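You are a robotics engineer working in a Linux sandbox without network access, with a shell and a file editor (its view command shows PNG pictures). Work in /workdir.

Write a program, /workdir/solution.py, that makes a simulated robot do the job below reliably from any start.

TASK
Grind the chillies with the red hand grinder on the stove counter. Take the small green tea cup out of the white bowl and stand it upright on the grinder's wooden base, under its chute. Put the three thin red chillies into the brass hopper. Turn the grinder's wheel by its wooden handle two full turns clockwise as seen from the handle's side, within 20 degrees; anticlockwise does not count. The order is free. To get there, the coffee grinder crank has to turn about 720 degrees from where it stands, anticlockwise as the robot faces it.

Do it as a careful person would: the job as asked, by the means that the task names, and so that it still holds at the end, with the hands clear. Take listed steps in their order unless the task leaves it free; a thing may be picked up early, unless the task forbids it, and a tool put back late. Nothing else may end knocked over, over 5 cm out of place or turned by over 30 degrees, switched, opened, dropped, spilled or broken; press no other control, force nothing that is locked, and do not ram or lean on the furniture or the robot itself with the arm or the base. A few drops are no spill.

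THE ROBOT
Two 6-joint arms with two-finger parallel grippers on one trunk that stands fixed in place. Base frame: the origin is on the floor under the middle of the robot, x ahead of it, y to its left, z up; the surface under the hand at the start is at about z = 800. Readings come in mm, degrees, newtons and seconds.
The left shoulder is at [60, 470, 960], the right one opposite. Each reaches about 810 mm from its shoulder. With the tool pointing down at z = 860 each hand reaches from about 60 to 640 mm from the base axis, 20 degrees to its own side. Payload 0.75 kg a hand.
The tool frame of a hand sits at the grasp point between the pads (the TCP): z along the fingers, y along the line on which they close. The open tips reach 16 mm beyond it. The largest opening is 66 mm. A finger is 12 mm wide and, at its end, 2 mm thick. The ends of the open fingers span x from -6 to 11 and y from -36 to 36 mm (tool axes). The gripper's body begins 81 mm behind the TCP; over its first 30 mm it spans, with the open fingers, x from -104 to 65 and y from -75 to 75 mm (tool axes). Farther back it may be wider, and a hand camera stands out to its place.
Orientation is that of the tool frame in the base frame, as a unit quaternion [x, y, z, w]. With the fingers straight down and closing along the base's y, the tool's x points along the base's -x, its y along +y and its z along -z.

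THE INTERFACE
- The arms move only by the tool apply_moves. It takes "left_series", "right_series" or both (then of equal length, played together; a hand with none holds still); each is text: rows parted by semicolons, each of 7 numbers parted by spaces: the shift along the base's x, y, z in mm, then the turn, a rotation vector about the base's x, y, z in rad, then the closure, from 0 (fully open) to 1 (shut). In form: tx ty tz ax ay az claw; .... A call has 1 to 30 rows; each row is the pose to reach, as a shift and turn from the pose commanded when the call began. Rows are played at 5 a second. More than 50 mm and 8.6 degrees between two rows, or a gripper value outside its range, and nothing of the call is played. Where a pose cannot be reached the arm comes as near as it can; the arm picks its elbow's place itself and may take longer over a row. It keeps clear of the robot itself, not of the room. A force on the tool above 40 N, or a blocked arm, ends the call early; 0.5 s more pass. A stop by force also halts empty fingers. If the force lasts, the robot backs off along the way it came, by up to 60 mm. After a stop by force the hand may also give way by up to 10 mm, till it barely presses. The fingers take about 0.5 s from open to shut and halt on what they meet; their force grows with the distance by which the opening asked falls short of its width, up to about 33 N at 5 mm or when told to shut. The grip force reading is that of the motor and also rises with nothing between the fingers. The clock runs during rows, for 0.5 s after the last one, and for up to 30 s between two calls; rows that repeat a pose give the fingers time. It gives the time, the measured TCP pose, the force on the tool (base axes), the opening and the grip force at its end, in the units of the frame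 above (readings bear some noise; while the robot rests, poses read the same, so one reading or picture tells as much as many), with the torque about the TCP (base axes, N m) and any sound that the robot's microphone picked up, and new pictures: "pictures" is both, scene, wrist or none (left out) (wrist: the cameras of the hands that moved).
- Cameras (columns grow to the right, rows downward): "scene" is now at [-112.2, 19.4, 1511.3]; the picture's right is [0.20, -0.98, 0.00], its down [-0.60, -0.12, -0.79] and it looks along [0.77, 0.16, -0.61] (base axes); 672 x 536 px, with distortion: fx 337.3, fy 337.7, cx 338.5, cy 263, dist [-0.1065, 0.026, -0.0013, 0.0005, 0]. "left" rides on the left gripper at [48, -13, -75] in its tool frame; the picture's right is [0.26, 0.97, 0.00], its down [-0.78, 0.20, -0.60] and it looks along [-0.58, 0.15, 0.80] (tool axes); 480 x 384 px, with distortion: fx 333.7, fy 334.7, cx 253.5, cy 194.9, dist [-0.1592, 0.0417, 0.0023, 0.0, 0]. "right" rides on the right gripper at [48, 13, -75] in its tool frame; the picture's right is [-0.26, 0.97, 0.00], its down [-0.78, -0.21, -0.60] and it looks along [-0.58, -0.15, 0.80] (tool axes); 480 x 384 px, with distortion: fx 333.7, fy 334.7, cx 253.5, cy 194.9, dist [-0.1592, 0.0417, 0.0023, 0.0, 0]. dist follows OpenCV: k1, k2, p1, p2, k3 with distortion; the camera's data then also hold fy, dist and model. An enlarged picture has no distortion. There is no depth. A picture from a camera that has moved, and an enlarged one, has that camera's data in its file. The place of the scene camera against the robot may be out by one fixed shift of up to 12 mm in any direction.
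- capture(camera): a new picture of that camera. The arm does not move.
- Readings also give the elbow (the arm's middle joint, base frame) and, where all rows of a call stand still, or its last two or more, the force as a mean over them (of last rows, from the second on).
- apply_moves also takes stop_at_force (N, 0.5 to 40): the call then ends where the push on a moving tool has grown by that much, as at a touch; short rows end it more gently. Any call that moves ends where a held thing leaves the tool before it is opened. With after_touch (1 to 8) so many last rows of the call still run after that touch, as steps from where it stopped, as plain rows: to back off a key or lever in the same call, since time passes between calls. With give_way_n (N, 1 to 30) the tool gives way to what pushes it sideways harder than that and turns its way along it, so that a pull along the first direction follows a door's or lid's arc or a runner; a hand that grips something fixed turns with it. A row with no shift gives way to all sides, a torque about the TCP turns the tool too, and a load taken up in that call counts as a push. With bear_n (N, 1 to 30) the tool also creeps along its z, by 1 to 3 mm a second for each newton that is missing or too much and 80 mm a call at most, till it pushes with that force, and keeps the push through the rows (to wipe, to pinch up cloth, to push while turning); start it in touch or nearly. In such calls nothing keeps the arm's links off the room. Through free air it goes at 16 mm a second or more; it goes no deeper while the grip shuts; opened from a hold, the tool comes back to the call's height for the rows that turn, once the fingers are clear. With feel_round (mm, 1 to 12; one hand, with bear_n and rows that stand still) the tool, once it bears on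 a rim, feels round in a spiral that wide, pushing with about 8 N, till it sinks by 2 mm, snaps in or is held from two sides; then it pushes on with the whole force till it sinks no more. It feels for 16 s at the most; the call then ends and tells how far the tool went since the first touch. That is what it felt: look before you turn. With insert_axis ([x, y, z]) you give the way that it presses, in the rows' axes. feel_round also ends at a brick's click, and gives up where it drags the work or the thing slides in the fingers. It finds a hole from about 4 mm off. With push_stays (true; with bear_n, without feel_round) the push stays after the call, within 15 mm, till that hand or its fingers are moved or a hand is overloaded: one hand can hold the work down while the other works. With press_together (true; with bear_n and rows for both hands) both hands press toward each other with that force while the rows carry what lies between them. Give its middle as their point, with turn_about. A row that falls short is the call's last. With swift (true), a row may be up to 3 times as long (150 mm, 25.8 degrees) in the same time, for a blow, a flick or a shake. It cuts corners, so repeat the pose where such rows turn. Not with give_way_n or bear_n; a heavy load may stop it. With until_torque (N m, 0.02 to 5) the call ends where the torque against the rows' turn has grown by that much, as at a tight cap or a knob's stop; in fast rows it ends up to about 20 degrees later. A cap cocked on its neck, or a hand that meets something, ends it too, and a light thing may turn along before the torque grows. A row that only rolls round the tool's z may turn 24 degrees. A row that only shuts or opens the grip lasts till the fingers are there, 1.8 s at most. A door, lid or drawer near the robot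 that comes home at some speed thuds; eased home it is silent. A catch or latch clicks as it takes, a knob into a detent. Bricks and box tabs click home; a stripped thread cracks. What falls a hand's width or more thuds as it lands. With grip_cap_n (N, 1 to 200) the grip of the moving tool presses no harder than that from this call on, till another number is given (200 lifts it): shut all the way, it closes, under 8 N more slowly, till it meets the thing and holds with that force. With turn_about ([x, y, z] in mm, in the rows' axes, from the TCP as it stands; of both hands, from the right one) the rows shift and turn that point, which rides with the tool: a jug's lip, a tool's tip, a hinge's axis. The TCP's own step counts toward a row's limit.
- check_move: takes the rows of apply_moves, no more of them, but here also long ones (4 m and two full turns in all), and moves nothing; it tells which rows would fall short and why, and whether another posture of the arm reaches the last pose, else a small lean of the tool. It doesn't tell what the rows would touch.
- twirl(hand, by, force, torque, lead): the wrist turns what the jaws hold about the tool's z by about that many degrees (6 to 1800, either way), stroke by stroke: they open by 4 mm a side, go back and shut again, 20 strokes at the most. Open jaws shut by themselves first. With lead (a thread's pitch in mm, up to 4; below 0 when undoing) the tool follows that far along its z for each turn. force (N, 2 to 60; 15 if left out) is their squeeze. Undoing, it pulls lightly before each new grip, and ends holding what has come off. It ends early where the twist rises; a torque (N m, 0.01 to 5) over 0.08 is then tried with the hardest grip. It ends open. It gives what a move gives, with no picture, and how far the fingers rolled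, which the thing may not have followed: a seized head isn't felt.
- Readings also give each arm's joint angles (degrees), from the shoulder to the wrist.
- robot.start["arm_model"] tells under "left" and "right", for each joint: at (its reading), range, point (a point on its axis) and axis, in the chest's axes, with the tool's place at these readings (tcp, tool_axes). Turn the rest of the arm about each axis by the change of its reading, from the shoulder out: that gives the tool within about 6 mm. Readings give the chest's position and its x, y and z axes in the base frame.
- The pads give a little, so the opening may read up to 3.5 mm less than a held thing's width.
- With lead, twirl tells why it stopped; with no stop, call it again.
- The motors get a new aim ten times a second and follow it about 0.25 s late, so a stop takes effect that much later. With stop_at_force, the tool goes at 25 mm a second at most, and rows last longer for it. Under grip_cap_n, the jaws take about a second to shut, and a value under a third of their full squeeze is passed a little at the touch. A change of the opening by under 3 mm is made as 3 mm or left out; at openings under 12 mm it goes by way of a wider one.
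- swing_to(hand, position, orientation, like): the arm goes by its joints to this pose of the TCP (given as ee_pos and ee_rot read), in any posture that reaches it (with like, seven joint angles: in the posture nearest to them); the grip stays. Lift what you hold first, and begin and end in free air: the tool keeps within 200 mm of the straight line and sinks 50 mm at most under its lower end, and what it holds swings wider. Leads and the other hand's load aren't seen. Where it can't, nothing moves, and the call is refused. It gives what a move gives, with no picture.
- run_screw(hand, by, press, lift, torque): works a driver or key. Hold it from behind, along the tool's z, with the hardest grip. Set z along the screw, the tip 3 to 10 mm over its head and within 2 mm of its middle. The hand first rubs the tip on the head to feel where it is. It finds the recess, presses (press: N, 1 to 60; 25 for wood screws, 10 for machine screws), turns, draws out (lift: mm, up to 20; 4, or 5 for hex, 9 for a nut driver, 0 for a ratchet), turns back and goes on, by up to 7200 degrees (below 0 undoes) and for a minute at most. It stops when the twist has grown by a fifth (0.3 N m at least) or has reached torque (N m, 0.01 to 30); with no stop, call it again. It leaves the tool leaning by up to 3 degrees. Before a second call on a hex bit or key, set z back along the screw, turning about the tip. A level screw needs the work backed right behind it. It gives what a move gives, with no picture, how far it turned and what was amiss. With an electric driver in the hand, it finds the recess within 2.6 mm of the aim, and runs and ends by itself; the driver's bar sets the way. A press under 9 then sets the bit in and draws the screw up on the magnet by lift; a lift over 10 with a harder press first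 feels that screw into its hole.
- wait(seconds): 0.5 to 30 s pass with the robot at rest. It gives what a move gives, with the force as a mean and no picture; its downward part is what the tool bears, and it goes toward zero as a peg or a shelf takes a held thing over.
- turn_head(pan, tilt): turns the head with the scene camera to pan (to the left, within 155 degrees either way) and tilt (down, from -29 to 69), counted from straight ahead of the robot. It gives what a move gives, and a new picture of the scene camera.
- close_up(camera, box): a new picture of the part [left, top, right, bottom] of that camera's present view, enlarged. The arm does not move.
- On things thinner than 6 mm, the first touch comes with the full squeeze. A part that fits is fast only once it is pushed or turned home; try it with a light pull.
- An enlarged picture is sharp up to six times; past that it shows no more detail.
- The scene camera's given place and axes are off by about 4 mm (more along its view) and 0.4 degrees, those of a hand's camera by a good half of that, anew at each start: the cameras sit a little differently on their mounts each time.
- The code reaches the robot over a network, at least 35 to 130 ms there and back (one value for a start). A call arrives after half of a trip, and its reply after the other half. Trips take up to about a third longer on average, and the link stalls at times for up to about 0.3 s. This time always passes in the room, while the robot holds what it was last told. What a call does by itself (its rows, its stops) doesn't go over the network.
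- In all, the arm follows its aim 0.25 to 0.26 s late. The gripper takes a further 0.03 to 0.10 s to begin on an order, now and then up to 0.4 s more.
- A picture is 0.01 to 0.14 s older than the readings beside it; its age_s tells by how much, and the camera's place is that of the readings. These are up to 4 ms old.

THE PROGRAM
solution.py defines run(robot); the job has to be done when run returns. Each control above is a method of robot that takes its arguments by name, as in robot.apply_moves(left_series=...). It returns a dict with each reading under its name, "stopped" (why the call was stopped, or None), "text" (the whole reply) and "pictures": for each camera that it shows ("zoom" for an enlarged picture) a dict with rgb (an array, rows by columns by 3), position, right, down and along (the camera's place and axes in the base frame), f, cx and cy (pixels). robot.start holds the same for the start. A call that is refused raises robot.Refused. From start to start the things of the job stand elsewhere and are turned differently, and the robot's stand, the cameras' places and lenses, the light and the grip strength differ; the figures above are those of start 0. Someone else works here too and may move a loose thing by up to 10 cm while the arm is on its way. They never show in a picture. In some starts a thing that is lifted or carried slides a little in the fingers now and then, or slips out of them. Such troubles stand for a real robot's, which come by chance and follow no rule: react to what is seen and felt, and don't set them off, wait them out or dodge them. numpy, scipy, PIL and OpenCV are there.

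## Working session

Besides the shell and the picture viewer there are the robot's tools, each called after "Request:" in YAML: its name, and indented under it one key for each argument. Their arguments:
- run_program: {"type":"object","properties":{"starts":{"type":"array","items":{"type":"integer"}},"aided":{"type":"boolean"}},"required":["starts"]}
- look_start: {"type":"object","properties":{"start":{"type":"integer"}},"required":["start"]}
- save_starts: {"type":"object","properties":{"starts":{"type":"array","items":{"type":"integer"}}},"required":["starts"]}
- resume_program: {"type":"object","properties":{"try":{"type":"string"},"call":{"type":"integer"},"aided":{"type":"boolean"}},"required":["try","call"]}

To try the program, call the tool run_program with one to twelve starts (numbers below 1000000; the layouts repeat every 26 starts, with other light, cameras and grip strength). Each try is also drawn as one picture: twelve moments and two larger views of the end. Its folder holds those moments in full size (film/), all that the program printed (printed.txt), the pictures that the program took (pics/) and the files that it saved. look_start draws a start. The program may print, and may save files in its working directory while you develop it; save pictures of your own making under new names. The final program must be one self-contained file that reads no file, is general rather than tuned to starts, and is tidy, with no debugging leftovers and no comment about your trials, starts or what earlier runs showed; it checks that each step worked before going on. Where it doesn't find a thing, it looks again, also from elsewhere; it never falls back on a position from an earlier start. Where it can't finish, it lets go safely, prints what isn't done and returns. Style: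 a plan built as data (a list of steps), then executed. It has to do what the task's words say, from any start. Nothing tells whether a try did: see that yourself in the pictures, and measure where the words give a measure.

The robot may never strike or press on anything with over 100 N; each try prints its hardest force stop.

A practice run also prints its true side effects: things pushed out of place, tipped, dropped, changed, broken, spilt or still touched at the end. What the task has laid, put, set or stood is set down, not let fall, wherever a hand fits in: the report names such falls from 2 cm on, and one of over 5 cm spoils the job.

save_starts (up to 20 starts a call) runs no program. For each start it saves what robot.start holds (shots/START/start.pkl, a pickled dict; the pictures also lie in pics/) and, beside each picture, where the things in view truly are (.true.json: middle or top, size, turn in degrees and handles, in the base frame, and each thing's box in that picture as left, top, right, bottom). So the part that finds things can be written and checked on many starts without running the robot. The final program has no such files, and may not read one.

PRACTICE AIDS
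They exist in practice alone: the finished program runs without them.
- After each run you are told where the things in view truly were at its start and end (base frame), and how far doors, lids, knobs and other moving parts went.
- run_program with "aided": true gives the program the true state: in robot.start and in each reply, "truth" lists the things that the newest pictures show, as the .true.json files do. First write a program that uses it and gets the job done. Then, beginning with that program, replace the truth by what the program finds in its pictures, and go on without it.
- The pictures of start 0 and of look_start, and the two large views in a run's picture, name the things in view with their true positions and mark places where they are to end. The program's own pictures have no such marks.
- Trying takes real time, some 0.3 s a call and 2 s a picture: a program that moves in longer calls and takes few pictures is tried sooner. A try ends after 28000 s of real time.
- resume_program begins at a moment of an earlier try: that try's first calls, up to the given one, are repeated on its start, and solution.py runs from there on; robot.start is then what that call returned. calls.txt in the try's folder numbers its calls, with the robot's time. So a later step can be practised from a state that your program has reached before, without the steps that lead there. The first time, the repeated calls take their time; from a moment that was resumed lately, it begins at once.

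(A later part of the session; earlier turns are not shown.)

```bash
cd /workdir && sed -n 860,1290p solution.py
```

```text
        shift = self.errors[:3] + self.nudge
        return tcp + shift, tool, elbow + shift, wrist + shift, fore

    def pose(self, q):
        return self.links(q)[:2]

    def solve(self, tcp, tool, flip):
        """Motor angles for true poses, with the wrist bent one way or the other, and their room to spare."""
        w = tcp - self.errors[:3] - self.nudge - HAND * tool[..., 2] - self.shoulder
        span, upper = norm(w), norm(UPPER_ARM)
        lean = np.degrees(np.arctan2(UPPER_ARM[0], UPPER_ARM[2]))

        def corner(a, b, opposite):
            return np.degrees(np.arccos(np.clip((a * a + b * b - opposite ** 2) / (2 * a * b), -1, 1)))

        shoulder = np.degrees(np.arctan2(norm(w[..., :2]), w[..., 2])) - corner(span, upper, FOREARM) - lean
        elbow = 180 - corner(upper, FOREARM, span) + lean
        m = np.swapaxes(turn(2, bearing(w)) @ turn(1, shoulder + elbow), -1, -2) @ tool
        q = np.stack([self.sign * bearing(w), shoulder, elbow,
                      self.sign * np.degrees(np.arctan2(flip * m[..., 1, 2], flip * m[..., 0, 2])),
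                      flip * np.degrees(np.arccos(np.clip(m[..., 2, 2], -1, 1))),
                      self.sign * np.degrees(np.arctan2(flip * m[..., 2, 1], -flip * m[..., 2, 0]))], -1)
        q = q - self.errors[3:9]
        return q, np.minimum(np.minimum(q - LOW, HIGH - q).min(-1), STRETCH - span)

    def nearest(self, tcp, tool, like):
        """The motor angles for one true pose that differ least from like."""
        options = [self.solve(tcp, tool, flip)[0] for flip in (1, -1)]
        return min(options, key=lambda q: np.abs(q - like).sum())

    def camera(self, q, errors):
        """Where the hand's camera is with these errors."""
        tcp, tool = self.chain(q + errors[3:9])[:2]
        return (tcp + errors[:3] + tool @ (self.lens + errors[9:12]),
                self.lens_axes @ (tool @ rotmat(np.radians(errors[12:]))).T)

    def learn(self, q, view, covariance):
        """Takes in one sighting of the camera's true place, and fits the errors to all of them."""
        slack = np.diag([0.9 ** 2] * 3 + [0.15 ** 2] * 3)
        weight = np.linalg.cholesky(np.linalg.inv(covariance + slack)).T
        self.sightings.append((q, view.position, view.axes, weight))

        def gap(sighting, errors):
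            position, axes = self.camera(sighting[0], errors)
            return np.r_[sighting[1] - position, np.degrees(rotvec(sighting[2].T @ axes))]

        def misfit(errors):
            return np.concatenate([s[3] @ gap(s, errors) for s in self.sightings[-40:]] + [errors / self.SPREAD])

        self.errors = least_squares(misfit, self.errors, loss="soft_l1", f_scale=2.0, max_nfev=8).x
        rest = slack @ np.linalg.solve(covariance + slack, gap(self.sightings[-1], self.errors))
        tcp = self.chain(q + self.errors[3:9])[0] + self.errors[:3]
        self.nudge = np.clip(rest[:3] + np.cross(np.radians(rest[3:]), tcp - view.position), -3, 3)

    def lag(self, q):
        """How far each joint ends from its command, after moving up and after moving down."""
        tcp, _, _, wrist, _ = self.chain(q)
        lever = (norm((tcp - self.shoulder)[:2]) + norm((wrist - self.shoulder)[:2])) / 2
        return (np.array([-0.18, 0.002 * lever - 0.65, -0.17, -0.2, -0.15, -0.25]),
                np.array([0.18, 0.004 * lever + 0.55, 0.68, 0.2, 0.28, 0.25]))


class Arm(Kinematics):
    """Moves one arm so that it truly gets where it is sent."""

    def __init__(self, robot, hand):
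        super().__init__(hand, robot.start)
        self.robot = robot
        self.take(robot.start)
        self.command, self.claw = None, 0.0

    def take(self, reply):
        """Reads the arm's state from a reply; the TCP's reading is finer than the joints'."""
        self.reply = reply
        self.read_pose = (np.array(reply[self.hand + "_ee_pos"], float),
                          Rotation.from_quat(reply[self.hand + "_ee_rot"]).as_matrix())
        joints = np.delete(np.array(reply[self.hand + "_joint angles"], float), 2)

        def misfit(q):
            tcp, tool = self.chain(q)[:2]
            return np.r_[tcp - self.read_pose[0], 200 * rotvec(tool @ self.read_pose[1].T), 0.3 * (q - joints)]

        self.q = least_squares(misfit, joints, max_nfev=6).x
        self.width = reply[self.hand + "_width"]
        self.force = np.array(reply[self.hand + "_force"], float)

    @property
    def tcp(self):
        return self.pose(self.q)[0]

    @property
    def tool(self):
        return self.pose(self.q)[1]

    def swing(self, q):
        """Goes to q joint by joint; this also tells anew what pose is commanded."""
        tcp, tool = self.chain(q)[:2]
        try:
            self.take(self.robot.swing_to(hand=self.hand, position=tcp.tolist(), like=np.insert(q, 2, 0).tolist(),
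                                          orientation=Rotation.from_matrix(tool).as_quat().tolist()))
        except self.robot.Refused as refusal:
            raise Trouble(f"the {self.hand} arm cannot swing there: {refusal}")
        self.command = None if self.reply["stopped"] else q

    def hold_still(self):
        if self.command is None:
            self.swing(self.q - np.mean(self.lag(self.q), axis=0))
        if self.command is None:
            raise Trouble(f"the {self.hand} arm is blocked")

    def relax(self):
        """Stops pushing: the pose that the arm has becomes the commanded one."""
        self.command = None
        self.hold_still()

    def play(self, commands, **options):
        """Plays joint commands as rows, in as many calls as it takes."""
        self.hold_still()
        commands = np.vstack([self.steps(pair, 28.0) for pair in zip([self.command, *commands], commands)])
        for first in range(0, len(commands), 30):
            part = commands[first:first + 30]
            (p0, r0), (p, r) = self.chain(self.command)[:2], self.chain(part)[:2]
            rows = np.c_[p - p0, rotvec(r @ r0.T), np.full(len(part), self.claw)]
            series = ";".join(" ".join(f"{v:.5f}" for v in row) for row in rows)
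            try:
                self.take(self.robot.apply_moves(**{self.hand + "_series": series}, pictures="none", **options))
            except self.robot.Refused as refusal:
                raise Trouble(f"the {self.hand} arm cannot move so: {refusal}")
            self.command = None if self.reply["stopped"] else part[-1]
            if self.reply["stopped"]:
                raise Trouble(f"the {self.hand} arm was stopped: {self.reply['stopped']}")

    def steps(self, path, stride):
        """Cuts a path of joint angles into steps in which no part of the hand goes farther than stride."""
        fine = [path[0]]
        for a, b in zip(path, path[1:]):
            fine += list(np.linspace(a, b, 2 + int(2 * np.abs(b - a).max()))[1:])
        fine = np.array(fine)
        tcp, tool, _, wrist, _ = self.chain(fine)
        spin = norm(rotvec(tool[1:] @ tool[:-1].transpose(0, 2, 1)))
        length = np.max([norm(np.diff(tcp, axis=0)), norm(np.diff(wrist, axis=0)), 200 * spin,
                         3 * np.abs(np.diff(fine, axis=0)).max(1)], axis=0)
        gone = np.r_[0, np.cumsum(length + 1e-6)]
        at = np.linspace(0, gone[-1], 2 + int(gone[-1] / stride))[1:]
        return np.stack([np.interp(at, gone, joint) for joint in fine.T], -1)

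    def leads(self, goals, dead=0.03):
        """The commands that bring the sticky joints along these goals."""
        self.hold_still()
        commands, at, lead = [], self.q, self.command - self.q
        for goal in goals:
            up, down = self.lag(goal)
            lead = np.where(goal - at > dead, -up, np.where(goal - at < -dead, -down, lead))
            at = np.where(np.abs(goal - at) > dead, goal, at)
            commands.append(np.clip(at + lead, LOW + 0.3, HIGH - 0.3))
        return commands

    def follow(self, path, stride=20.0, **options):
        """Goes along a path of joint angles. A nearly straight wrist is passed joint by joint."""
        goals = self.steps([self.q, *path], stride)
        straight = np.abs(goals[:, 4]) < 7
        for part in np.split(np.arange(len(goals)), np.flatnonzero(np.diff(straight)) + 1):
            if straight[part[0]] and np.ptp(np.vstack([self.q, goals[part]])[:, 3]) + 20 * (stride > 15) > 15:
                for i in [*part[2:-1:3], part[-1]]:
                    self.swing(self.leads(goals[i:i + 1])[0])
            else:
                self.play(self.leads(goals[part]), **options)

    def line(self, tcp, tool):
        """Joint angles along the straight way to a true pose."""
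        p0, r0 = self.pose(self.q)
        spin, path = rotvec(tool @ r0.T), [self.q]
        for t in np.linspace(0, 1, 2 + int(max(norm(tcp - p0), 200 * norm(spin)) / 8))[1:]:
            path.append(self.nearest(p0 + t * (tcp - p0), rotmat(t * spin) @ r0, path[-1]))
        if norm(self.pose(path[-1])[0] - tcp) > 4 or (path < LOW - 3).any() or (path > HIGH + 3).any():
            raise Trouble(f"the {self.hand} arm does not reach that far")
        return path[1:]

    def settle(self, tcp, tool, within, tries=4):
        """Corrects what the joints' friction has left over, without pressing hard on what may be in the way."""
        goal = self.nearest(tcp, tool, self.q)
        up, down = self.lag(goal)
        for _ in range(tries):
            if norm(self.tcp - tcp) < within:
                break
            self.hold_still()
            error, lag = goal - self.q, self.q - self.command
            lag = np.where(error > 0, np.clip(lag, up - 0.6, up), np.clip(lag, down, down + 0.6))
            self.play([np.where(np.abs(error) > 0.05, goal - lag, self.command)] * 2)

    def go(self, tcp, tool=None, stride=10.0, within=None, tries=4):
        tool = self.tool if tool is None else tool
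        self.follow(self.line(tcp, tool), stride)
        if within:
            self.settle(tcp, tool, within, tries)

    def grip(self, width, cap=200.0):
        """Brings the fingers to that opening, pressing no harder than cap; gives the opening reached."""
        self.hold_still()
        self.claw = 1 - width / OPENING
        self.play([self.command] * (1 if width else 3), grip_cap_n=cap)
        return self.width

    def look(self, counter):
        """A picture of the hand's camera, placed as well as is known; the arm learns from it."""
        view = View(self.robot.capture(camera=self.hand)["pictures"][self.hand], self)
        view.position, view.axes = self.camera(self.q, self.errors)
        covariance = counter.locate(view, 45 if len(self.sightings) < 3 else 20)
        if covariance is not None:
            self.learn(self.q, view, covariance)
        elif self.sightings and norm(self.q - self.sightings[-1][0]) > 25:
            self.nudge = np.zeros(3)
        view.position, view.axes = self.camera(self.q, self.errors)
        view.position = view.position + self.nudge
        self.looked.append(self.q)
        return view


# ---------------------------------------------------------------- what is in the way

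def hand_balls(hand, width):
    """Balls (x, y, z, radius in tool axes) that cover the fingers, and those that cover the rest of the hand."""
    fingers = [(x, side * (width / 2 + y), z, r) for side in (1, -1) for xs, y, z, r in (
        ((-1, 7), 1.2, 14.5, 1.6), ((-2.5, 8), 3.5, 6, 3.2), ((-5, 8), 6.5, -6, 5.2), ((-8, 10), 10.5, -20, 7.5),
        ((-12, 13), 14, -35, 10), ((-15, 16), 16, -51, 12), ((-9, 10), 16, -66, 12)) for x in xs]
    lens = 14 if hand == "right" else -14
    body = [(x, y, -85, 15) for x in (-8, 9) for y in (-64, -43, -21, 0, 21, 43, 64)]
    body += [(-25, y, -90, 14) for y in (-28, 0, 28)] + [(17, y, -90, 11) for y in (-28, 0, 28)]
    body += [(-18, 0, -114, 26), (0, 0, -114, 27), (0, 0, -152, 35), (0, 0, -195, 38), (-50, 0, -123, 15)]
    body += [(x, y, z, 17) for x, z in ((-93, -112), (-74, -121)) for y in (-10, 10)]
    body += [(52, lens, -81, 13), (33, lens, -86, 8)]
    return np.array(fingers, float), np.array(body, float)


def arm_balls(links):
    """Balls along the forearm and the upper arm's end, as centres and radii."""
    _, _, elbow, wrist, fore = links
    own = np.array([(-10, 0, -35), (-12, 0, -78), (0, 0, -125), (0, 0, -170), (0, 0, -215), (0, 0, -258), (0, 0, -300)])
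    return wrist[..., None, :] + own @ np.swapaxes(fore, -1, -2), np.array([42.0, 44, 33, 30, 30, 36, 48])


def placed(balls, tcp, tool):
    return tcp[..., None, :] + balls[:, :3] @ np.swapaxes(tool, -1, -2)


def body_balls(arm, q):
    """The whole arm at these joint angles, as centres and radii."""
    links = arm.links(q)
    hand = np.vstack(hand_balls(arm.hand, arm.width))
    fore, radii = arm_balls(links)
    upper = np.linspace(arm.shoulder - 100 * UP, arm.shoulder, 3), np.linspace(arm.shoulder, links[2], 9)
    return (np.vstack([placed(hand, *links[:2]), fore, *upper]), np.r_[hand[:, 3], radii, [85] * 3, [50] * 9])


def ball_shadow(view, centres, radii):
    """Which pixels of a view these balls cover."""
    mask = np.zeros(view.rgb.shape[:2], np.uint8)
    for pixel, radius, depth in zip(view.project(centres), radii, (centres - view.position) @ view.axes[2]):
        if depth > 2 * radius:
            cv2.circle(mask, tuple(map(int, pixel)), int(radius * view.focal[0] / depth), 1, -1)
    return mask


def arm_shadow(view, arms):
    """Which pixels of a view the arms cover; a hand's camera sees only its own fingers."""
    if view.arm:
        fingers = hand_balls(view.arm.hand, view.arm.width)[0]
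        halves = (ball_shadow(view, placed(half, *view.arm.pose(view.arm.q)), half[:, 3] + 2)
                  for half in np.split(fingers, 2))
        return np.max([filled(half, pixels_of(half)) for half in halves], axis=0)
    centres, radii = (np.concatenate(v) for v in zip(*(body_balls(arm, arm.q) for arm in arms)))
    return ball_shadow(view, centres, 1.15 * radii + 10)


def filled(mask, pixels):
    """The mask, with the convex hull of these pixels drawn into it."""
    if len(pixels) > 2:
        cv2.fillConvexPoly(mask, cv2.convexHull(np.int32(pixels))[:, 0], 1)
    return mask


def hull_shadow(view, points):
    """Which pixels of a view the convex hull of these points covers."""
    ahead = (points - view.position) @ view.axes[2] > 15
    return filled(np.zeros(view.rgb.shape[:2], np.uint8), view.project(points[ahead]))


def covers(view, mask, spots):
    """Which spots lie behind a view's mask."""
    return view.touches(mask, view.project(spots))


def grinder_shadow(view, grinder, margin=4.0, board=True):
    """Which pixels of a view the grinder covers, its wheel counted as spoked."""
    mask = np.zeros(view.rgb.shape[:2], np.uint8)

    def cover(points):
        points = grinder.world(points)
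        filled(mask, view.project(points[(points - view.position) @ view.axes[2] > 15]))

    def rod(a, b, radius):
        cover(np.vstack([ring(end, radius + margin, 8, axis) for end in (a, b) for axis in range(3)]))

    outline = grinder.BODY + [grinder.THROAT, grinder.RIM]
    for pair in zip(outline, outline[1:]):
        cover(np.vstack([ring(grinder.COLUMN + UP * z, r + margin, 24) for r, z in pair]))
    if board:
        cover(np.array(grid([-1, 1], [-1, 1], [0, 1])).T * (grinder.BASE + margin / 2))
    rim = ring(grinder.HUB, grinder.CRANK, 24, axis=0)
    for a, b in zip(rim, np.roll(rim, 1, 0)):
        rod(a, b, 7.5)
    for a, b in zip(grinder.CHUTE, grinder.CHUTE[1:]):
        rod(a, b, 13.5)
    rod(grinder.COLUMN + UP * grinder.HUB[2], grinder.HUB, 14)
    for angle in range(0, 360, 12) if grinder.angle is None else [grinder.angle]:
        rod(grinder.crank(angle, 66), grinder.crank(angle, 120), 11.5)
        for spoke in [0] if grinder.angle is None else range(0, 360, 72):
            rod(grinder.HUB, grinder.crank(angle + spoke, grinder.HUB[0]), 6 if spoke else 10)
    return mask


class Clutter:
    """Distance to whatever else stands on the counter.

    All that is not bare stone counts as a block, the higher the farther it lies from bare stone.
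    The back of the counter counts as full of tall things wherever it has not been seen."""

    CELL, LEVELS, TALL = 4, np.arange(0, 420, 6.0), 250

    def __init__(self, counter, eye, covered, unseen):
        self.corner = counter.corner
        k = self.CELL
        small = cv2.resize(counter.rgb, None, fx=1 / k, fy=1 / k, interpolation=cv2.INTER_AREA).astype(float) + 2
        rough = ndimage.median_filter(np.abs(counter.grain[::2, ::2]), 11)[::k // 2, ::k // 2]
        unseen = unseen | (ndimage.minimum_filter(counter.known[::k, ::k], 3, mode="constant") == 0)
        seen = ~unseen & ~covered
        stone = ~unseen & (small.max(-1) < 1.6 * small.min(-1)) & (small.min(-1) > 45) & (rough > 0.025)
        grey = stone & seen
        tone = small / np.median(small[grey], axis=0)
        smooth = ndimage.binary_opening(rough < 0.33 * np.median(rough[grey]), iterations=2)
        other = (tone.max(-1) < 0.3) | (tone.max(-1) > 1.7 * tone.min(-1))
        taken = ndimage.binary_opening(other, iterations=2) | ndimage.binary_dilation(smooth & seen, iterations=3)
        white = tone.min(-1) > 1.55 * ndimage.median_filter(np.where(grey, tone.min(-1), 1), 21)
        self.bare = ndimage.binary_opening(seen & ~taken & ~ndimage.binary_dilation(white), iterations=6)
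        spots = level_grid(self.corner + k / 2, seen.shape, k)
        self.find_edge(spots, eye, seen)
        behind = seen & (self.depth(spots) > 60)
        taken = ndimage.binary_closing(np.pad(taken & behind, 4, "edge"), iterations=3)[4:-4, 4:-4]
        dark, stone = (ndimage.binary_opening(mask, iterations=2) for mask in (tone.max(-1) < 0.3, stone))
        taken |= self.squared_off(spots, dark & behind, stone)
        raised = eye + (spots - eye) * (eye[2] - COUNTER) / (eye[2] - COUNTER - 35)
        cells = ((raised[..., :2] - self.corner) / k - 0.5).astype(np.float32)
        taken = cv2.remap(np.uint8(taken), cells[..., 0], cells[..., 1], cv2.INTER_NEAREST, None, cv2.BORDER_REPLICATE)
        self.build(taken > 0, unseen & ~covered & (self.depth(spots) > 260))

    def squared_off(self, spots, dark, stone):
        """The black hob as a full rectangle; a side of it that is hidden is taken to reach somewhat farther."""
        hob = next(patches(dark, 1200), None)
        if hob is None:
            return False
        depth, along = self.depth(spots), spots[..., :2] @ (self.inward[::-1] * (1, -1))
        front = np.percentile(depth[hob > 0], 0.5)
        left, right = np.percentile(along[(hob > 0) & (depth < front + 130)], [0.3, 99.7])
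        beside = along[stone & (depth > front + 15) & (depth < front + 130)]
        left, right = beside[beside < left].max(initial=left - 60), beside[beside > right].min(initial=right + 60)
        return (depth > front) & (along > left) & (along < right)

    def build(self, taken, tall):
        k = self.CELL
        self.height = taken * np.minimum(62 + 0.3 * k * ndimage.distance_transform_edt(taken), 200)
        self.height[tall] = self.TALL
        self.table = np.full(taken.shape + self.LEVELS.shape, 500, np.float32)
        for top in (*range(62, 201, 9), self.TALL):
            if (self.height >= top).any():
                flat = k * np.maximum(ndimage.distance_transform_edt(self.height < top) - 0.5, 0)
                for row, gaps in zip(self.table, flat):
                    np.minimum(row, np.hypot(gaps[:, None], np.maximum(self.LEVELS - top - 4, 0)), out=row)

    def find_edge(self, spots, eye, seen):
        """The counter's front edge: the longest straight border of the bare stone that faces the robot."""
        soft = ndimage.gaussian_filter(self.bare.astype(float), 4)
        border = self.bare & ~ndimage.binary_erosion(self.bare) & ndimage.binary_erosion(seen, iterations=2)
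        if border.sum() < 40:
            raise Trouble("the counter's edge is not in sight")
        points, facing = spots[border][:, :2], bearing(np.stack(np.gradient(soft)[::-1], -1)[border])
        most = 0
        for heading in np.arange(0, 360, 0.5):
            inward = turn(2, heading)[:2, 0]
            depth = (points[np.abs(wrap(facing - heading)) < 35] - eye[:2]) @ inward
            counts = ndimage.gaussian_filter1d(np.histogram(depth, np.arange(100, 1000, 3.0))[0].astype(float), 1.5)
            if counts.max() > most:
                most, self.inward, self.edge = counts.max(), inward, eye[:2] + (100 + 3 * counts.argmax()) * inward

    def depth(self, points):
        """How far points lie behind the counter's front edge."""
        return (points[..., :2] - self.edge) @ self.inward

    def distance(self, points):
        cell = np.clip(((points[..., :2] - self.corner) / self.CELL).astype(int), 0, self.table.shape[0] - 1)
        level = np.clip(((points[..., 2] - COUNTER) / 6).astype(int), 0, len(self.LEVELS) - 1)
        return self.table[cell[..., 1], cell[..., 0], level]


class World:
    """All that the arms must keep clear of."""

    BACK = 520.0
    DECK = np.array([175.0, 630.0, 840.0])

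    def __init__(self, grinder, clutter, arms):
        self.grinder, self.clutter, self.arms = grinder, clutter, arms
        self.bowl, self.cup, self.jars, self.chillies = None, None, [], []
        self.cup_fell = False
        self.chance = np.random.default_rng(0)

    def place_grinder(self, grinder):
        """Gives the grinder a new place; a cup on its board goes with it."""
        if self.cup and self.grinder.over_board(self.cup.foot):
            self.cup = Cup(grinder.world(self.grinder.local(self.cup.foot)), self.cup.axis)
        self.grinder = grinder

    def supposing(self, grinder):
        """The world as it would be with the grinder elsewhere."""
        world = copy.copy(self)
        world.place_grinder(grinder)
        return world

    def cup_goal(self):
        return Cup(self.grinder.world(Grinder.CUP_SPOT))

    def floor(self, point):
```

```bash
cd /workdir && sed -n 1290,1720p solution.py
```

```text
    def floor(self, point):
        """The height of what a thing at this place would stand on."""
        if self.bowl and self.bowl.holds(point):
            return COUNTER + Bowl.FLOOR
        return COUNTER + Grinder.BASE[2] * self.grinder.over_board(point)

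    def distance(self, points, without=()):
        """Distance of points to the nearest thing; without names those that may be touched."""
        gaps = [self.clutter.distance(points), self.BACK - self.clutter.depth(points),
                to_block(points[..., 0] - self.DECK[0], np.abs(points[..., 1]) - self.DECK[1],
                         points[..., 2] - self.DECK[2]),
                to_block(norm(points[..., :2] + (190, 0)) - 190, points[..., 2] - 2000)]
        gaps += [to_drum(points, jar, 50, jar[2]) for jar in self.jars]
        if "counter" not in without:
            gaps.append(points[..., 2] - COUNTER)
        if "grinder" not in without:
            gaps.append(self.grinder.distance(points, "handle" not in without))
        if self.bowl and "bowl" not in without:
            gaps.append(self.bowl.distance(points))
        if self.cup and "cup" not in without:
            gaps.append(self.cup.distance(points))
        return np.min(gaps, axis=0)

    def own_room(self, arm, links, hand):
        """How far the hand's body is from its own arm, and the arm from the other one."""
        _, _, elbow, wrist, _ = links
        rear = hand[..., -7:, :]
        down = (elbow - wrist) / FOREARM
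        along = np.clip(((rear - wrist[..., None, :]) * down[..., None, :]).sum(-1), 30, FOREARM)
        gaps = [(norm(rear - wrist[..., None, :] - along[..., None] * down[..., None, :]) - 52).min(-1),
                (to_segment(hand, arm.shoulder - 120 * UP, arm.shoulder + 60 * UP) - 120).min(-1)]
        for other in self.arms:
            if other is not arm:
                tcp, _, other_elbow, other_wrist, _ = other.links(other.rest)
                for a, b, radius in ((tcp, other_wrist, 135), (other_wrist, other_elbow, 80),
                                     (other_elbow, other.shoulder, 90)):
                    gaps.append(to_segment(hand[..., ::3, :], a, b).min(-1) - radius)
        return np.min(gaps, axis=0) + 15

    def clearance(self, arm, q, width, fingers_may=(), load=None, load_may=(), body_may=()):
        """The least distance between the arm at these joint angles and anything else."""
        links = arm.links(q)
        fingers, body = hand_balls(arm.hand, width)
        fore, radii = arm_balls(links)
        hand = placed(body, *links[:2])
        gaps = [(self.distance(placed(fingers, *links[:2]), fingers_may) - fingers[:, 3]).min(-1),
                (self.distance(hand, body_may) - body[:, 3]).min(-1),
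                (self.distance(fore, body_may) - radii).min(-1) - 6, self.own_room(arm, links, hand)]
        if load is not None:
            gaps.append((self.distance(placed(load, *links[:2]), load_may) - load[:, 3]).min(-1))
        return np.min(gaps, axis=0)

    def route(self, arm, goal, width, load=None, steady=False):
        """Joint angles that lead the arm to goal with room to spare.

        A load stays above the counter if it can; steady also keeps it low, and level if it can."""
        ends = np.array([arm.q, goal])
        tcps, tools = arm.pose(ends)
        snug = self.clearance(arm, ends, width, load=load)
        chance, level = self.chance, steady and tools[0][2] @ tools[1][2] > 0.95
        for room, above, count in ((26.0, 40, 300), (16.0, 200, 700), (9.0, 300, 1200)):
            ceiling = tcps[:, 2].max() + above + 150 * (not steady)
            tight = np.minimum(snug, room)
            brink = min(self.clutter.depth(tcps).min() - 8, 45) if load is not None and room > 10 else -np.inf

            def free(q):
                tcp, tool = arm.pose(q)
                away = norm(tcp[:, None] - tcps) + 60 * norm(tool[:, None, :, 0] - tools[:, :, 0])
                need = np.minimum((tight - 1.5 - 0.15 * np.abs(tight) + 0.16 * away).min(1), room)
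                good = (self.clearance(arm, q, width, load=load) > need) & (tcp[:, 2] < ceiling)
                good &= self.clutter.depth(tcp) > brink
                return good & (tool[:, 2] @ tools[0][2] > 0.9) if level and room > 10 else good

            def advance(a, b):
                """How far the straight way from a to b is free."""
                steps = arm.steps([a, b], 12.0)
                blocked = np.flatnonzero(~free(steps))
                return b if not len(blocked) else steps[blocked[0] - 2] if blocked[0] > 2 else a

            if advance(ends[0], goal) is goal:
                return [goal]
            t = np.clip(chance.uniform(-0.3, 1.3, (count, 1)), 0, 1)
            size = chance.uniform(0.2, 1.5, (count, 1))
            detour = size * chance.normal((0, 0, 0.3 * above), (90, 90, 60), (count, 3))
            tcp = tcps[0] + t * (tcps[1] - tcps[0]) + detour
            tool = arm.pose(ends[0] + t * (ends[1] - ends[0]))[1]
            if level and room > 10:
                tool = turn(2, bearing(tool[..., 1]) - bearing(tools[0, :, 1]) + chance.normal(0, 25, count)) @ tools[0]
            else:
                tool = rotmat(size * chance.normal(0, 0.25, (count, 3))) @ tool
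            tcp -= tool[:, :, 2] * chance.uniform(0, 70, (count, 1))
            q, spare = (np.concatenate(v) for v in zip(*(arm.solve(tcp, tool, f) for f in set(np.sign(ends[:, 4])))))
            q = q[spare > 1]
            path = join(*ends, chance.permutation(q[free(q)]), advance) if len(q) else None
            if path is not None:
                for _ in range(2):
                    path = shorten([path[0], *arm.steps(path, 45.0)], advance, path)[::-1]
                return path[1:]
        raise Trouble(f"there is no free way for the {arm.hand} arm")


def join(start, goal, aims, advance):
    """Grows a tree of free legs from each end toward the aims until they meet; gives the way, or None."""
    trees = [[[start]], [[goal]]]

    def grow(tree, aim):
        branch = tree[norm((np.array([b[-1] for b in tree]) - aim) * (1.0, 1.0, 0.8, 0.4, 0.5, 0.3)).argmin()]
        tip = advance(branch[-1], aim)
        if tip is not branch[-1]:
            tree.append(branch + [tip])
        return branch + [tip]

    for number, aim in enumerate(aims):
        one = grow(trees[number % 2], aim)
        if one[-1] is not one[-2]:
            other = grow(trees[1 - number % 2], one[-1])
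            if other[-1] is one[-1]:
                return (one + other[-2::-1])[::1 - 2 * (number % 2)]
    return None


def shorten(stations, advance, otherwise):
    """Leaves out the stations of a way that can be skipped."""
    path, here = [stations[0]], 0
    while here < len(stations) - 1:
        ahead = range(len(stations) - 1, here, -1)
        here = next((i for i in ahead if advance(path[-1], stations[i]) is stations[i]), None)
        if here is None:
            return otherwise
        path.append(stations[here])
    return path


# ---------------------------------------------------------------- finding things

class Scene:
    """Keeps the picture of the world up to date from what the cameras show."""

    def __init__(self, robot, arms):
        self.robot, self.arms = robot, arms
        self.wide, self.lift = View(robot.start["pictures"]["scene"]), 0.0
        self.world = self.counter = self.surveyed = None

    # -- pictures of the scene camera

    def placed(self, picture):
        view = View(picture)
        view.position = view.position + self.lift * UP
        return view

    def whole(self):
        self.wide = self.placed(self.robot.capture(camera="scene")["pictures"]["scene"])
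        return self.wide

    def crop(self, pixel, half):
        half = np.minimum(np.array([half, 0.8 * half]), self.wide.size / 2 - 1)
        pixel = np.clip(pixel, half, self.wide.size - 1 - half)
        box = [int(v) for v in (*(pixel - half), *(pixel + half))]
        return self.placed(self.robot.close_up(camera="scene", box=box)["pictures"]["zoom"])

    def zoom(self, point, half):
        """An enlarged picture that reaches so many millimetres to either side of a point."""
        return self.crop(self.wide.project(point), half * self.wide.focal[0] / norm(point - self.wide.position))

    def tiles(self):
        """Enlarged pictures that cover the counter around the grinder."""
        centre = self.world.grinder.origin
        half = 250 * self.wide.focal[0] / norm(centre - self.wide.position)
        return [self.crop(self.wide.project(centre) + half * np.array(at), half)
                for at in zip(*grid([0, -1.85, 1.85], [0.65, -0.75]))]

    def turn_head(self, pan, tilt):
        self.wide = self.placed(self.robot.turn_head(pan=float(pan), tilt=float(tilt))["pictures"]["scene"])

    def hidden(self, view, board=False):
        return arm_shadow(view, self.arms) | grinder_shadow(view, self.world.grinder, board=board)

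    def out_of_sight(self, view, spots):
        """Which spots of the counter, the board or the bowl the view does not show."""
        mask, bowl = self.hidden(view), self.world.bowl
        lost = covers(view, mask, spots[None])[0] | ~view.inside(view.project(spots))
        if bowl:
            inside = covers(view, hull_shadow(view, bowl.hoops()[-24:]), spots[None])[0] & (spots[:, 2] > COUNTER + 10)
            lost |= covers(view, hull_shadow(view, bowl.hoops()), spots[None])[0] & ~inside
        return lost

    # -- the grinder and the counter

    def face_grinder(self):
        """Turns the head to the grinder, looking around for it if need be."""
        grinder = spot_grinder(self.wide)
        for pan in (0, 55, -55, 110, -110):
            if grinder is None:
                self.turn_head(pan, 38)
                grinder = spot_grinder(self.wide)
        if grinder is None:
            raise Trouble("the grinder is nowhere to be seen")
        sight = grinder.origin + 60 * UP - self.wide.position
        self.turn_head(bearing(sight), np.degrees(np.arctan2(-sight[2], norm(sight[:2]))))
        return grinder

    def survey(self, grinder):
        """Maps the counter around the grinder and all that stands on it."""
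        view = self.zoom(grinder.origin + 130 * UP, 240)
        hidden = arm_shadow(view, self.arms)
        grinder, lift, share = fit_grinder(view, hidden, grinder, 10)
        if share < 0.5:
            grinder, lift, share = fit_grinder(view, hidden, spot_grinder(self.whole()) or grinder, 10)
        if share < 0.5:
            raise Trouble("the grinder is not seen well enough")
        self.lift += lift
        for v in (view, self.wide):
            v.position = v.position + lift * UP
        grinder.angle = crank_angle(view, hidden, grinder, 180)
        self.world, self.counter = World(grinder, None, self.arms), CounterMap(grinder.origin)
        views = self.tiles()
        for v in [view] + views:
            self.counter.add(v)
        self.surveyed = self.wide, grinder_shadow(self.wide, grinder), arm_shadow(self.wide, self.arms)
        self.map_clutter()
        self.find_cup(views)
        self.find_chillies(views)

    def map_clutter(self):
        world, (view, things, arms) = self.world, self.surveyed
        spots = level_grid(self.counter.corner + 2, np.array(self.counter.known.shape) // 4, 4)
        if world.bowl:
            things = things | hull_shadow(view, world.bowl.hoops())
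        world.clutter = Clutter(self.counter, view.position, covers(view, things, spots), covers(view, arms, spots))
        world.jars = [top for finder in (red_lids, red_bottles) for top in finder(view, things | arms)
                      if 150 < world.clutter.depth(top) < World.BACK and world.grinder.distance(top - 120 * UP) > 25]

    def fit_near(self, guess):
        view = self.zoom(guess.origin + 130 * UP, 240)
        grinder, _, share = fit_grinder(view, arm_shadow(view, self.arms), guess)
        return share, grinder

    def check_grinder(self, anew=False, least=7.0):
        """Looks whether the grinder is where it was, or seeks it anew; tells whether it has moved more than least."""
        old = self.world.grinder
        share, new = self.fit_near(old)
        guess = spot_grinder(self.whole()) if share < 0.5 or anew else None
        if guess:
            guess.angle = old.angle
            share, new = max((share, new), self.fit_near(guess), key=lambda fit: fit[0])
        change = norm(new.origin - old.origin) + 2 * abs(wrap(new.yaw - old.yaw))
        moved = share >= 0.5 and (anew or change > max(least, 100 * (0.7 - share)))
        if moved:
            self.world.place_grinder(new)
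        return moved

    # -- the cup and the chillies

    def hiding_cup(self, view, spot):
        """Which pixels of a view the arms, the grinder and, for a cup in it, the bowl's near wall cover."""
        bowl, mask = self.world.bowl, arm_shadow(view, self.arms) | grinder_shadow(view, self.world.grinder, 2.0, False)
        if spot is not None and bowl and bowl.holds(spot):
            mouth = cv2.erode(hull_shadow(view, bowl.hoops()[-24:]), np.ones((9, 9), np.uint8))
            mask |= hull_shadow(view, bowl.hoops()) > mouth
        return mask

    def cups_in(self, view):
        """The cups that the green patches of a view may be, each with the quality of its fit."""
        world = self.world
        for patch in patches(cup_colour(view) & ~self.hiding_cup(view, None), 150):
            spot = view.on_level(pixels_of(patch).mean(0), COUNTER + 38)
            size = np.sqrt(patch.sum()) * ((spot - view.position) @ view.axes[2]) / view.focal[0]
            if not 20 < size < 85 or not 0 < world.clutter.depth(spot) < World.BACK:
                continue
            hidden, floor = self.hiding_cup(view, spot), world.floor(spot) if world.bowl else COUNTER + Bowl.FLOOR
            cup, share = cup_fit(view, patch, hidden, Cup([*spot[:2], floor]), np.array([50, 50] + [0.01] * 4))
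            cup, contrast = rim_fit(view, hidden, cup, 12)
            if world.cup_fell:
                ground = world.bowl.ground if world.bowl.holds(spot) else lambda points: floor
                patch = without_reflections(view, patch, hidden)
                middle = view.on_level(pixels_of(patch).mean(0), floor + 28)
                fallen, quality = fallen_fit(view, patch, hidden, middle, ground)
                if quality > 0 and not fallen.upright:
                    yield 0.05 * quality * min(size, 55), fallen, view
                    share *= quality < 1.3
            if share > 0.5 and contrast > 0.11:
                yield share * contrast * min(size, 55), cup, view

    def find_cup(self, views):
        """Looks for the cup in these views; tells whether it was there."""
        world = self.world
        found = [fit for view in views for fit in self.cups_in(view)]
        if not found:
            return False
        _, cup, view = max(found, key=lambda fit: fit[0])
        elsewhere = world.cup is None or norm(cup.foot - world.cup.foot) > 20
        if elsewhere and (world.bowl is None or norm(cup.foot - world.bowl.centre) < 135):
            self.find_bowl(cup, view)
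            cup = max(self.cups_in(view), key=lambda fit: fit[0], default=(0, cup))[1]
        world.cup = cup
        return True

    def find_bowl(self, cup, view):
        """Looks for the bowl round a cup that a view shows."""
        world = self.world
        near = view.on_level(view.project(cup.top), COUNTER + Bowl.FLOOR + Cup.HEIGHT)
        near = near if cup.upright else world.bowl.centre + Bowl.HEIGHT * UP
        fits = (fit_bowl(v, near, self.hidden(v)) for v in (self.zoom(near, 150), view))
        first, world.bowl = world.bowl is None, next(filter(None, fits), world.bowl or Bowl(near))
        if first:
            self.map_clutter()

    def glimpse_cup(self, view):
        """Whether the cup may be where it is thought to be, if a view shows too little of it for a full fit."""
        cup, green = self.world.cup, cup_colour(view)
        hidden = self.hiding_cup(view, cup.middle)
        parts = [green[hull_shadow(view, hoops) > hidden] for hoops in (cup.hoops(), cup.hoops()[-36:])]
        if len(parts[0]) > 400 and all(part.sum() <= 0.3 * len(part) for part in parts):
            return False
        fitted, contrast = rim_fit(view, hidden, cup, 10)
        self.world.cup = fitted if contrast > 0.15 and cup.upright else cup
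        return True

    def chillies_in(self, view, pieces=False):
        world = self.world
        return [chilli for chilli in find_chillies(view, self.hidden(view), world.floor, pieces)
                if -10 < world.clutter.depth(chilli.middle) < 420 and norm(chilli.middle - world.grinder.origin) < 700
                and all(norm((chilli.middle - jar)[:2]) > 52 for jar in world.jars)]

    def find_chillies(self, views):
        """Brings the list of chillies up to date for the parts that these views show."""
        world, found = self.world, []
        for view in views:
            found += self.chillies_in(view)
            world.chillies = [old for old in world.chillies if self.out_of_sight(view, ring(old.middle, 24, 8)).any()]
        kept = []
        for chilli in sorted(found + world.chillies, key=lambda c: not c.whole):
            if all(other.distance(chilli.middle) > (4 if chilli.whole else 16) for other in kept):
                kept.append(chilli)
        world.chillies = kept

# ---------------------------------------------------------------- choosing poses

NEVER = 1e6


def strain(gap, spare, least=3.0):
    """The cost of a pose, from its distance to other things and to the arm's limits."""
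    cost = (np.maximum(22 - gap, 0) / 7) ** 2 + (np.maximum(16 - spare, 0) / 9) ** 2
    return np.where((gap > least) & (spare > 1), cost, NEVER)


def rate(world, arm, places, tools, width, least=3.0, **allowed):
    """Joint angles and cost for each way of bending the wrist and each candidate.

    A candidate is one orientation of the tool and a few places that it passes in a row."""
    q, spare = np.zeros((2, *places.shape[:2], 6)), np.zeros((2, len(places)))
    for part in slices(len(places), 2000):
        for side, flip in enumerate((1, -1)):
            q[side, part], left = arm.solve(places[part], tools[part, None], flip)
            spare[side, part] = np.minimum(left, 2 * (np.abs(q[side, part, :, 4]) - 9)).min(-1)
    good = np.argwhere((spare > 1) & (np.abs(np.diff(q, axis=2)).max((2, 3), initial=0) < 60))
    gap = np.full(spare.shape, -np.inf)
    for part in slices(len(good), 1000 // places.shape[1]):
        chosen = tuple(good[part].T)
        gap[chosen] = world.clearance(arm, q[chosen], width, **allowed).min(-1)
    return q, strain(gap, spare, least)


def travel(q, start):
    """A small cost for getting from start to these joint angles."""
    return np.abs(q - start) @ np.array([3, 3, 3, 6, 5, 2]) / 1000


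def vantage(world, arm, spots, tilts, face=UP):
    """The cost and joint angles of the best pose from which the hand's camera sees these spots.

    It rather looks at them from the side that face points to; the longer face is, the more that counts."""
    heading, tilt, roll, away = grid(np.arange(0, 360, 30), tilts, np.arange(0, 360, 45), (230, 300))
    axes = pointing(heading, tilt, roll)
    lens = spots.mean(0) - axes[..., 2] * away[:, None] * max(1, norm(spots - spots.mean(0)).max() / 68)
    tools = axes @ turn(0, 14) @ arm.lens_axes
    q, cost = rate(world, arm, (lens - tools @ arm.lens)[:, None], tools, OPENING, least=24)
    cost = cost + travel(q[:, :, 0], arm.q) + 1.5 * axes[..., 2] @ face
    for earlier in arm.looked[-4:]:
        cost = cost + 2 * np.exp(-(norm(q[:, :, 0] - earlier) / 70) ** 2)
    for flip, i in np.array(np.unravel_index(np.argsort(cost, axis=None)[:60], cost.shape)).T:
        if cost[flip, i] < NEVER:
            cost[flip, i] += 6 * world.grinder.hides(spots, lens[i], 4.0, 12.0).mean() - 100
    flip, i = np.unravel_index(cost.argmin(), cost.shape)
    return cost[flip, i] + 100, q[flip, i, 0]


def free_spots(world, room):
    """Places on the bare counter with room around them, those between the arms first."""
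    x, y = grid(np.arange(-600, 601, 30), np.arange(-600, 601, 30))
    spots = world.grinder.origin + np.c_[x, y, 0 * x]
    gap = world.distance(spots + 12 * UP, ("counter",))
    for chilli in world.chillies:
        gap = np.minimum(gap, chilli.distance(spots))
    good = (gap > room) & (world.clutter.depth(spots) > 70) & (world.clutter.depth(spots) < 300)
    far = np.max([norm(spots - arm.shoulder) for arm in world.arms], axis=0) - 0.7 * np.minimum(gap, 110)
    return spots[good][np.argsort(far[good])]


def spread_out(spots, count):
    """The first few of these spots that lie apart."""
    chosen = []
    for spot in spots:
        if len(chosen) < count and all(norm(spot - other) > 65 for other in chosen):
            chosen.append(spot)
    return chosen


def whim(misses, count):
    """Small costs by chance, so that a grasp that has missed is not simply repeated."""
    return np.random.default_rng(misses).uniform(0, 3 * min(misses, 4), count)


def cheapest(options):
    return min(options, key=lambda option: option.cost)


class Grasp:
    """The cheapest of some ways to take or to leave a thing: an orientation, and places from afar to the end.

    way holds the numbers that tell how the thing sits in the fingers, and onward where it is to be left."""

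    def __init__(self, arm, q, cost, places, tools, ways=()):
        flip, self.number = np.unravel_index(cost.argmin(), cost.shape)
        self.arm, self.q, self.cost = arm, q[flip, self.number], cost[flip, self.number]
        self.places, self.tool = places[self.number], tools[self.number]
        self.arms, self.way, self.onward = [arm], [numbers[self.number] for numbers in ways], None

    def then(self, onward, cost):
        grasp = copy.copy(self)
```

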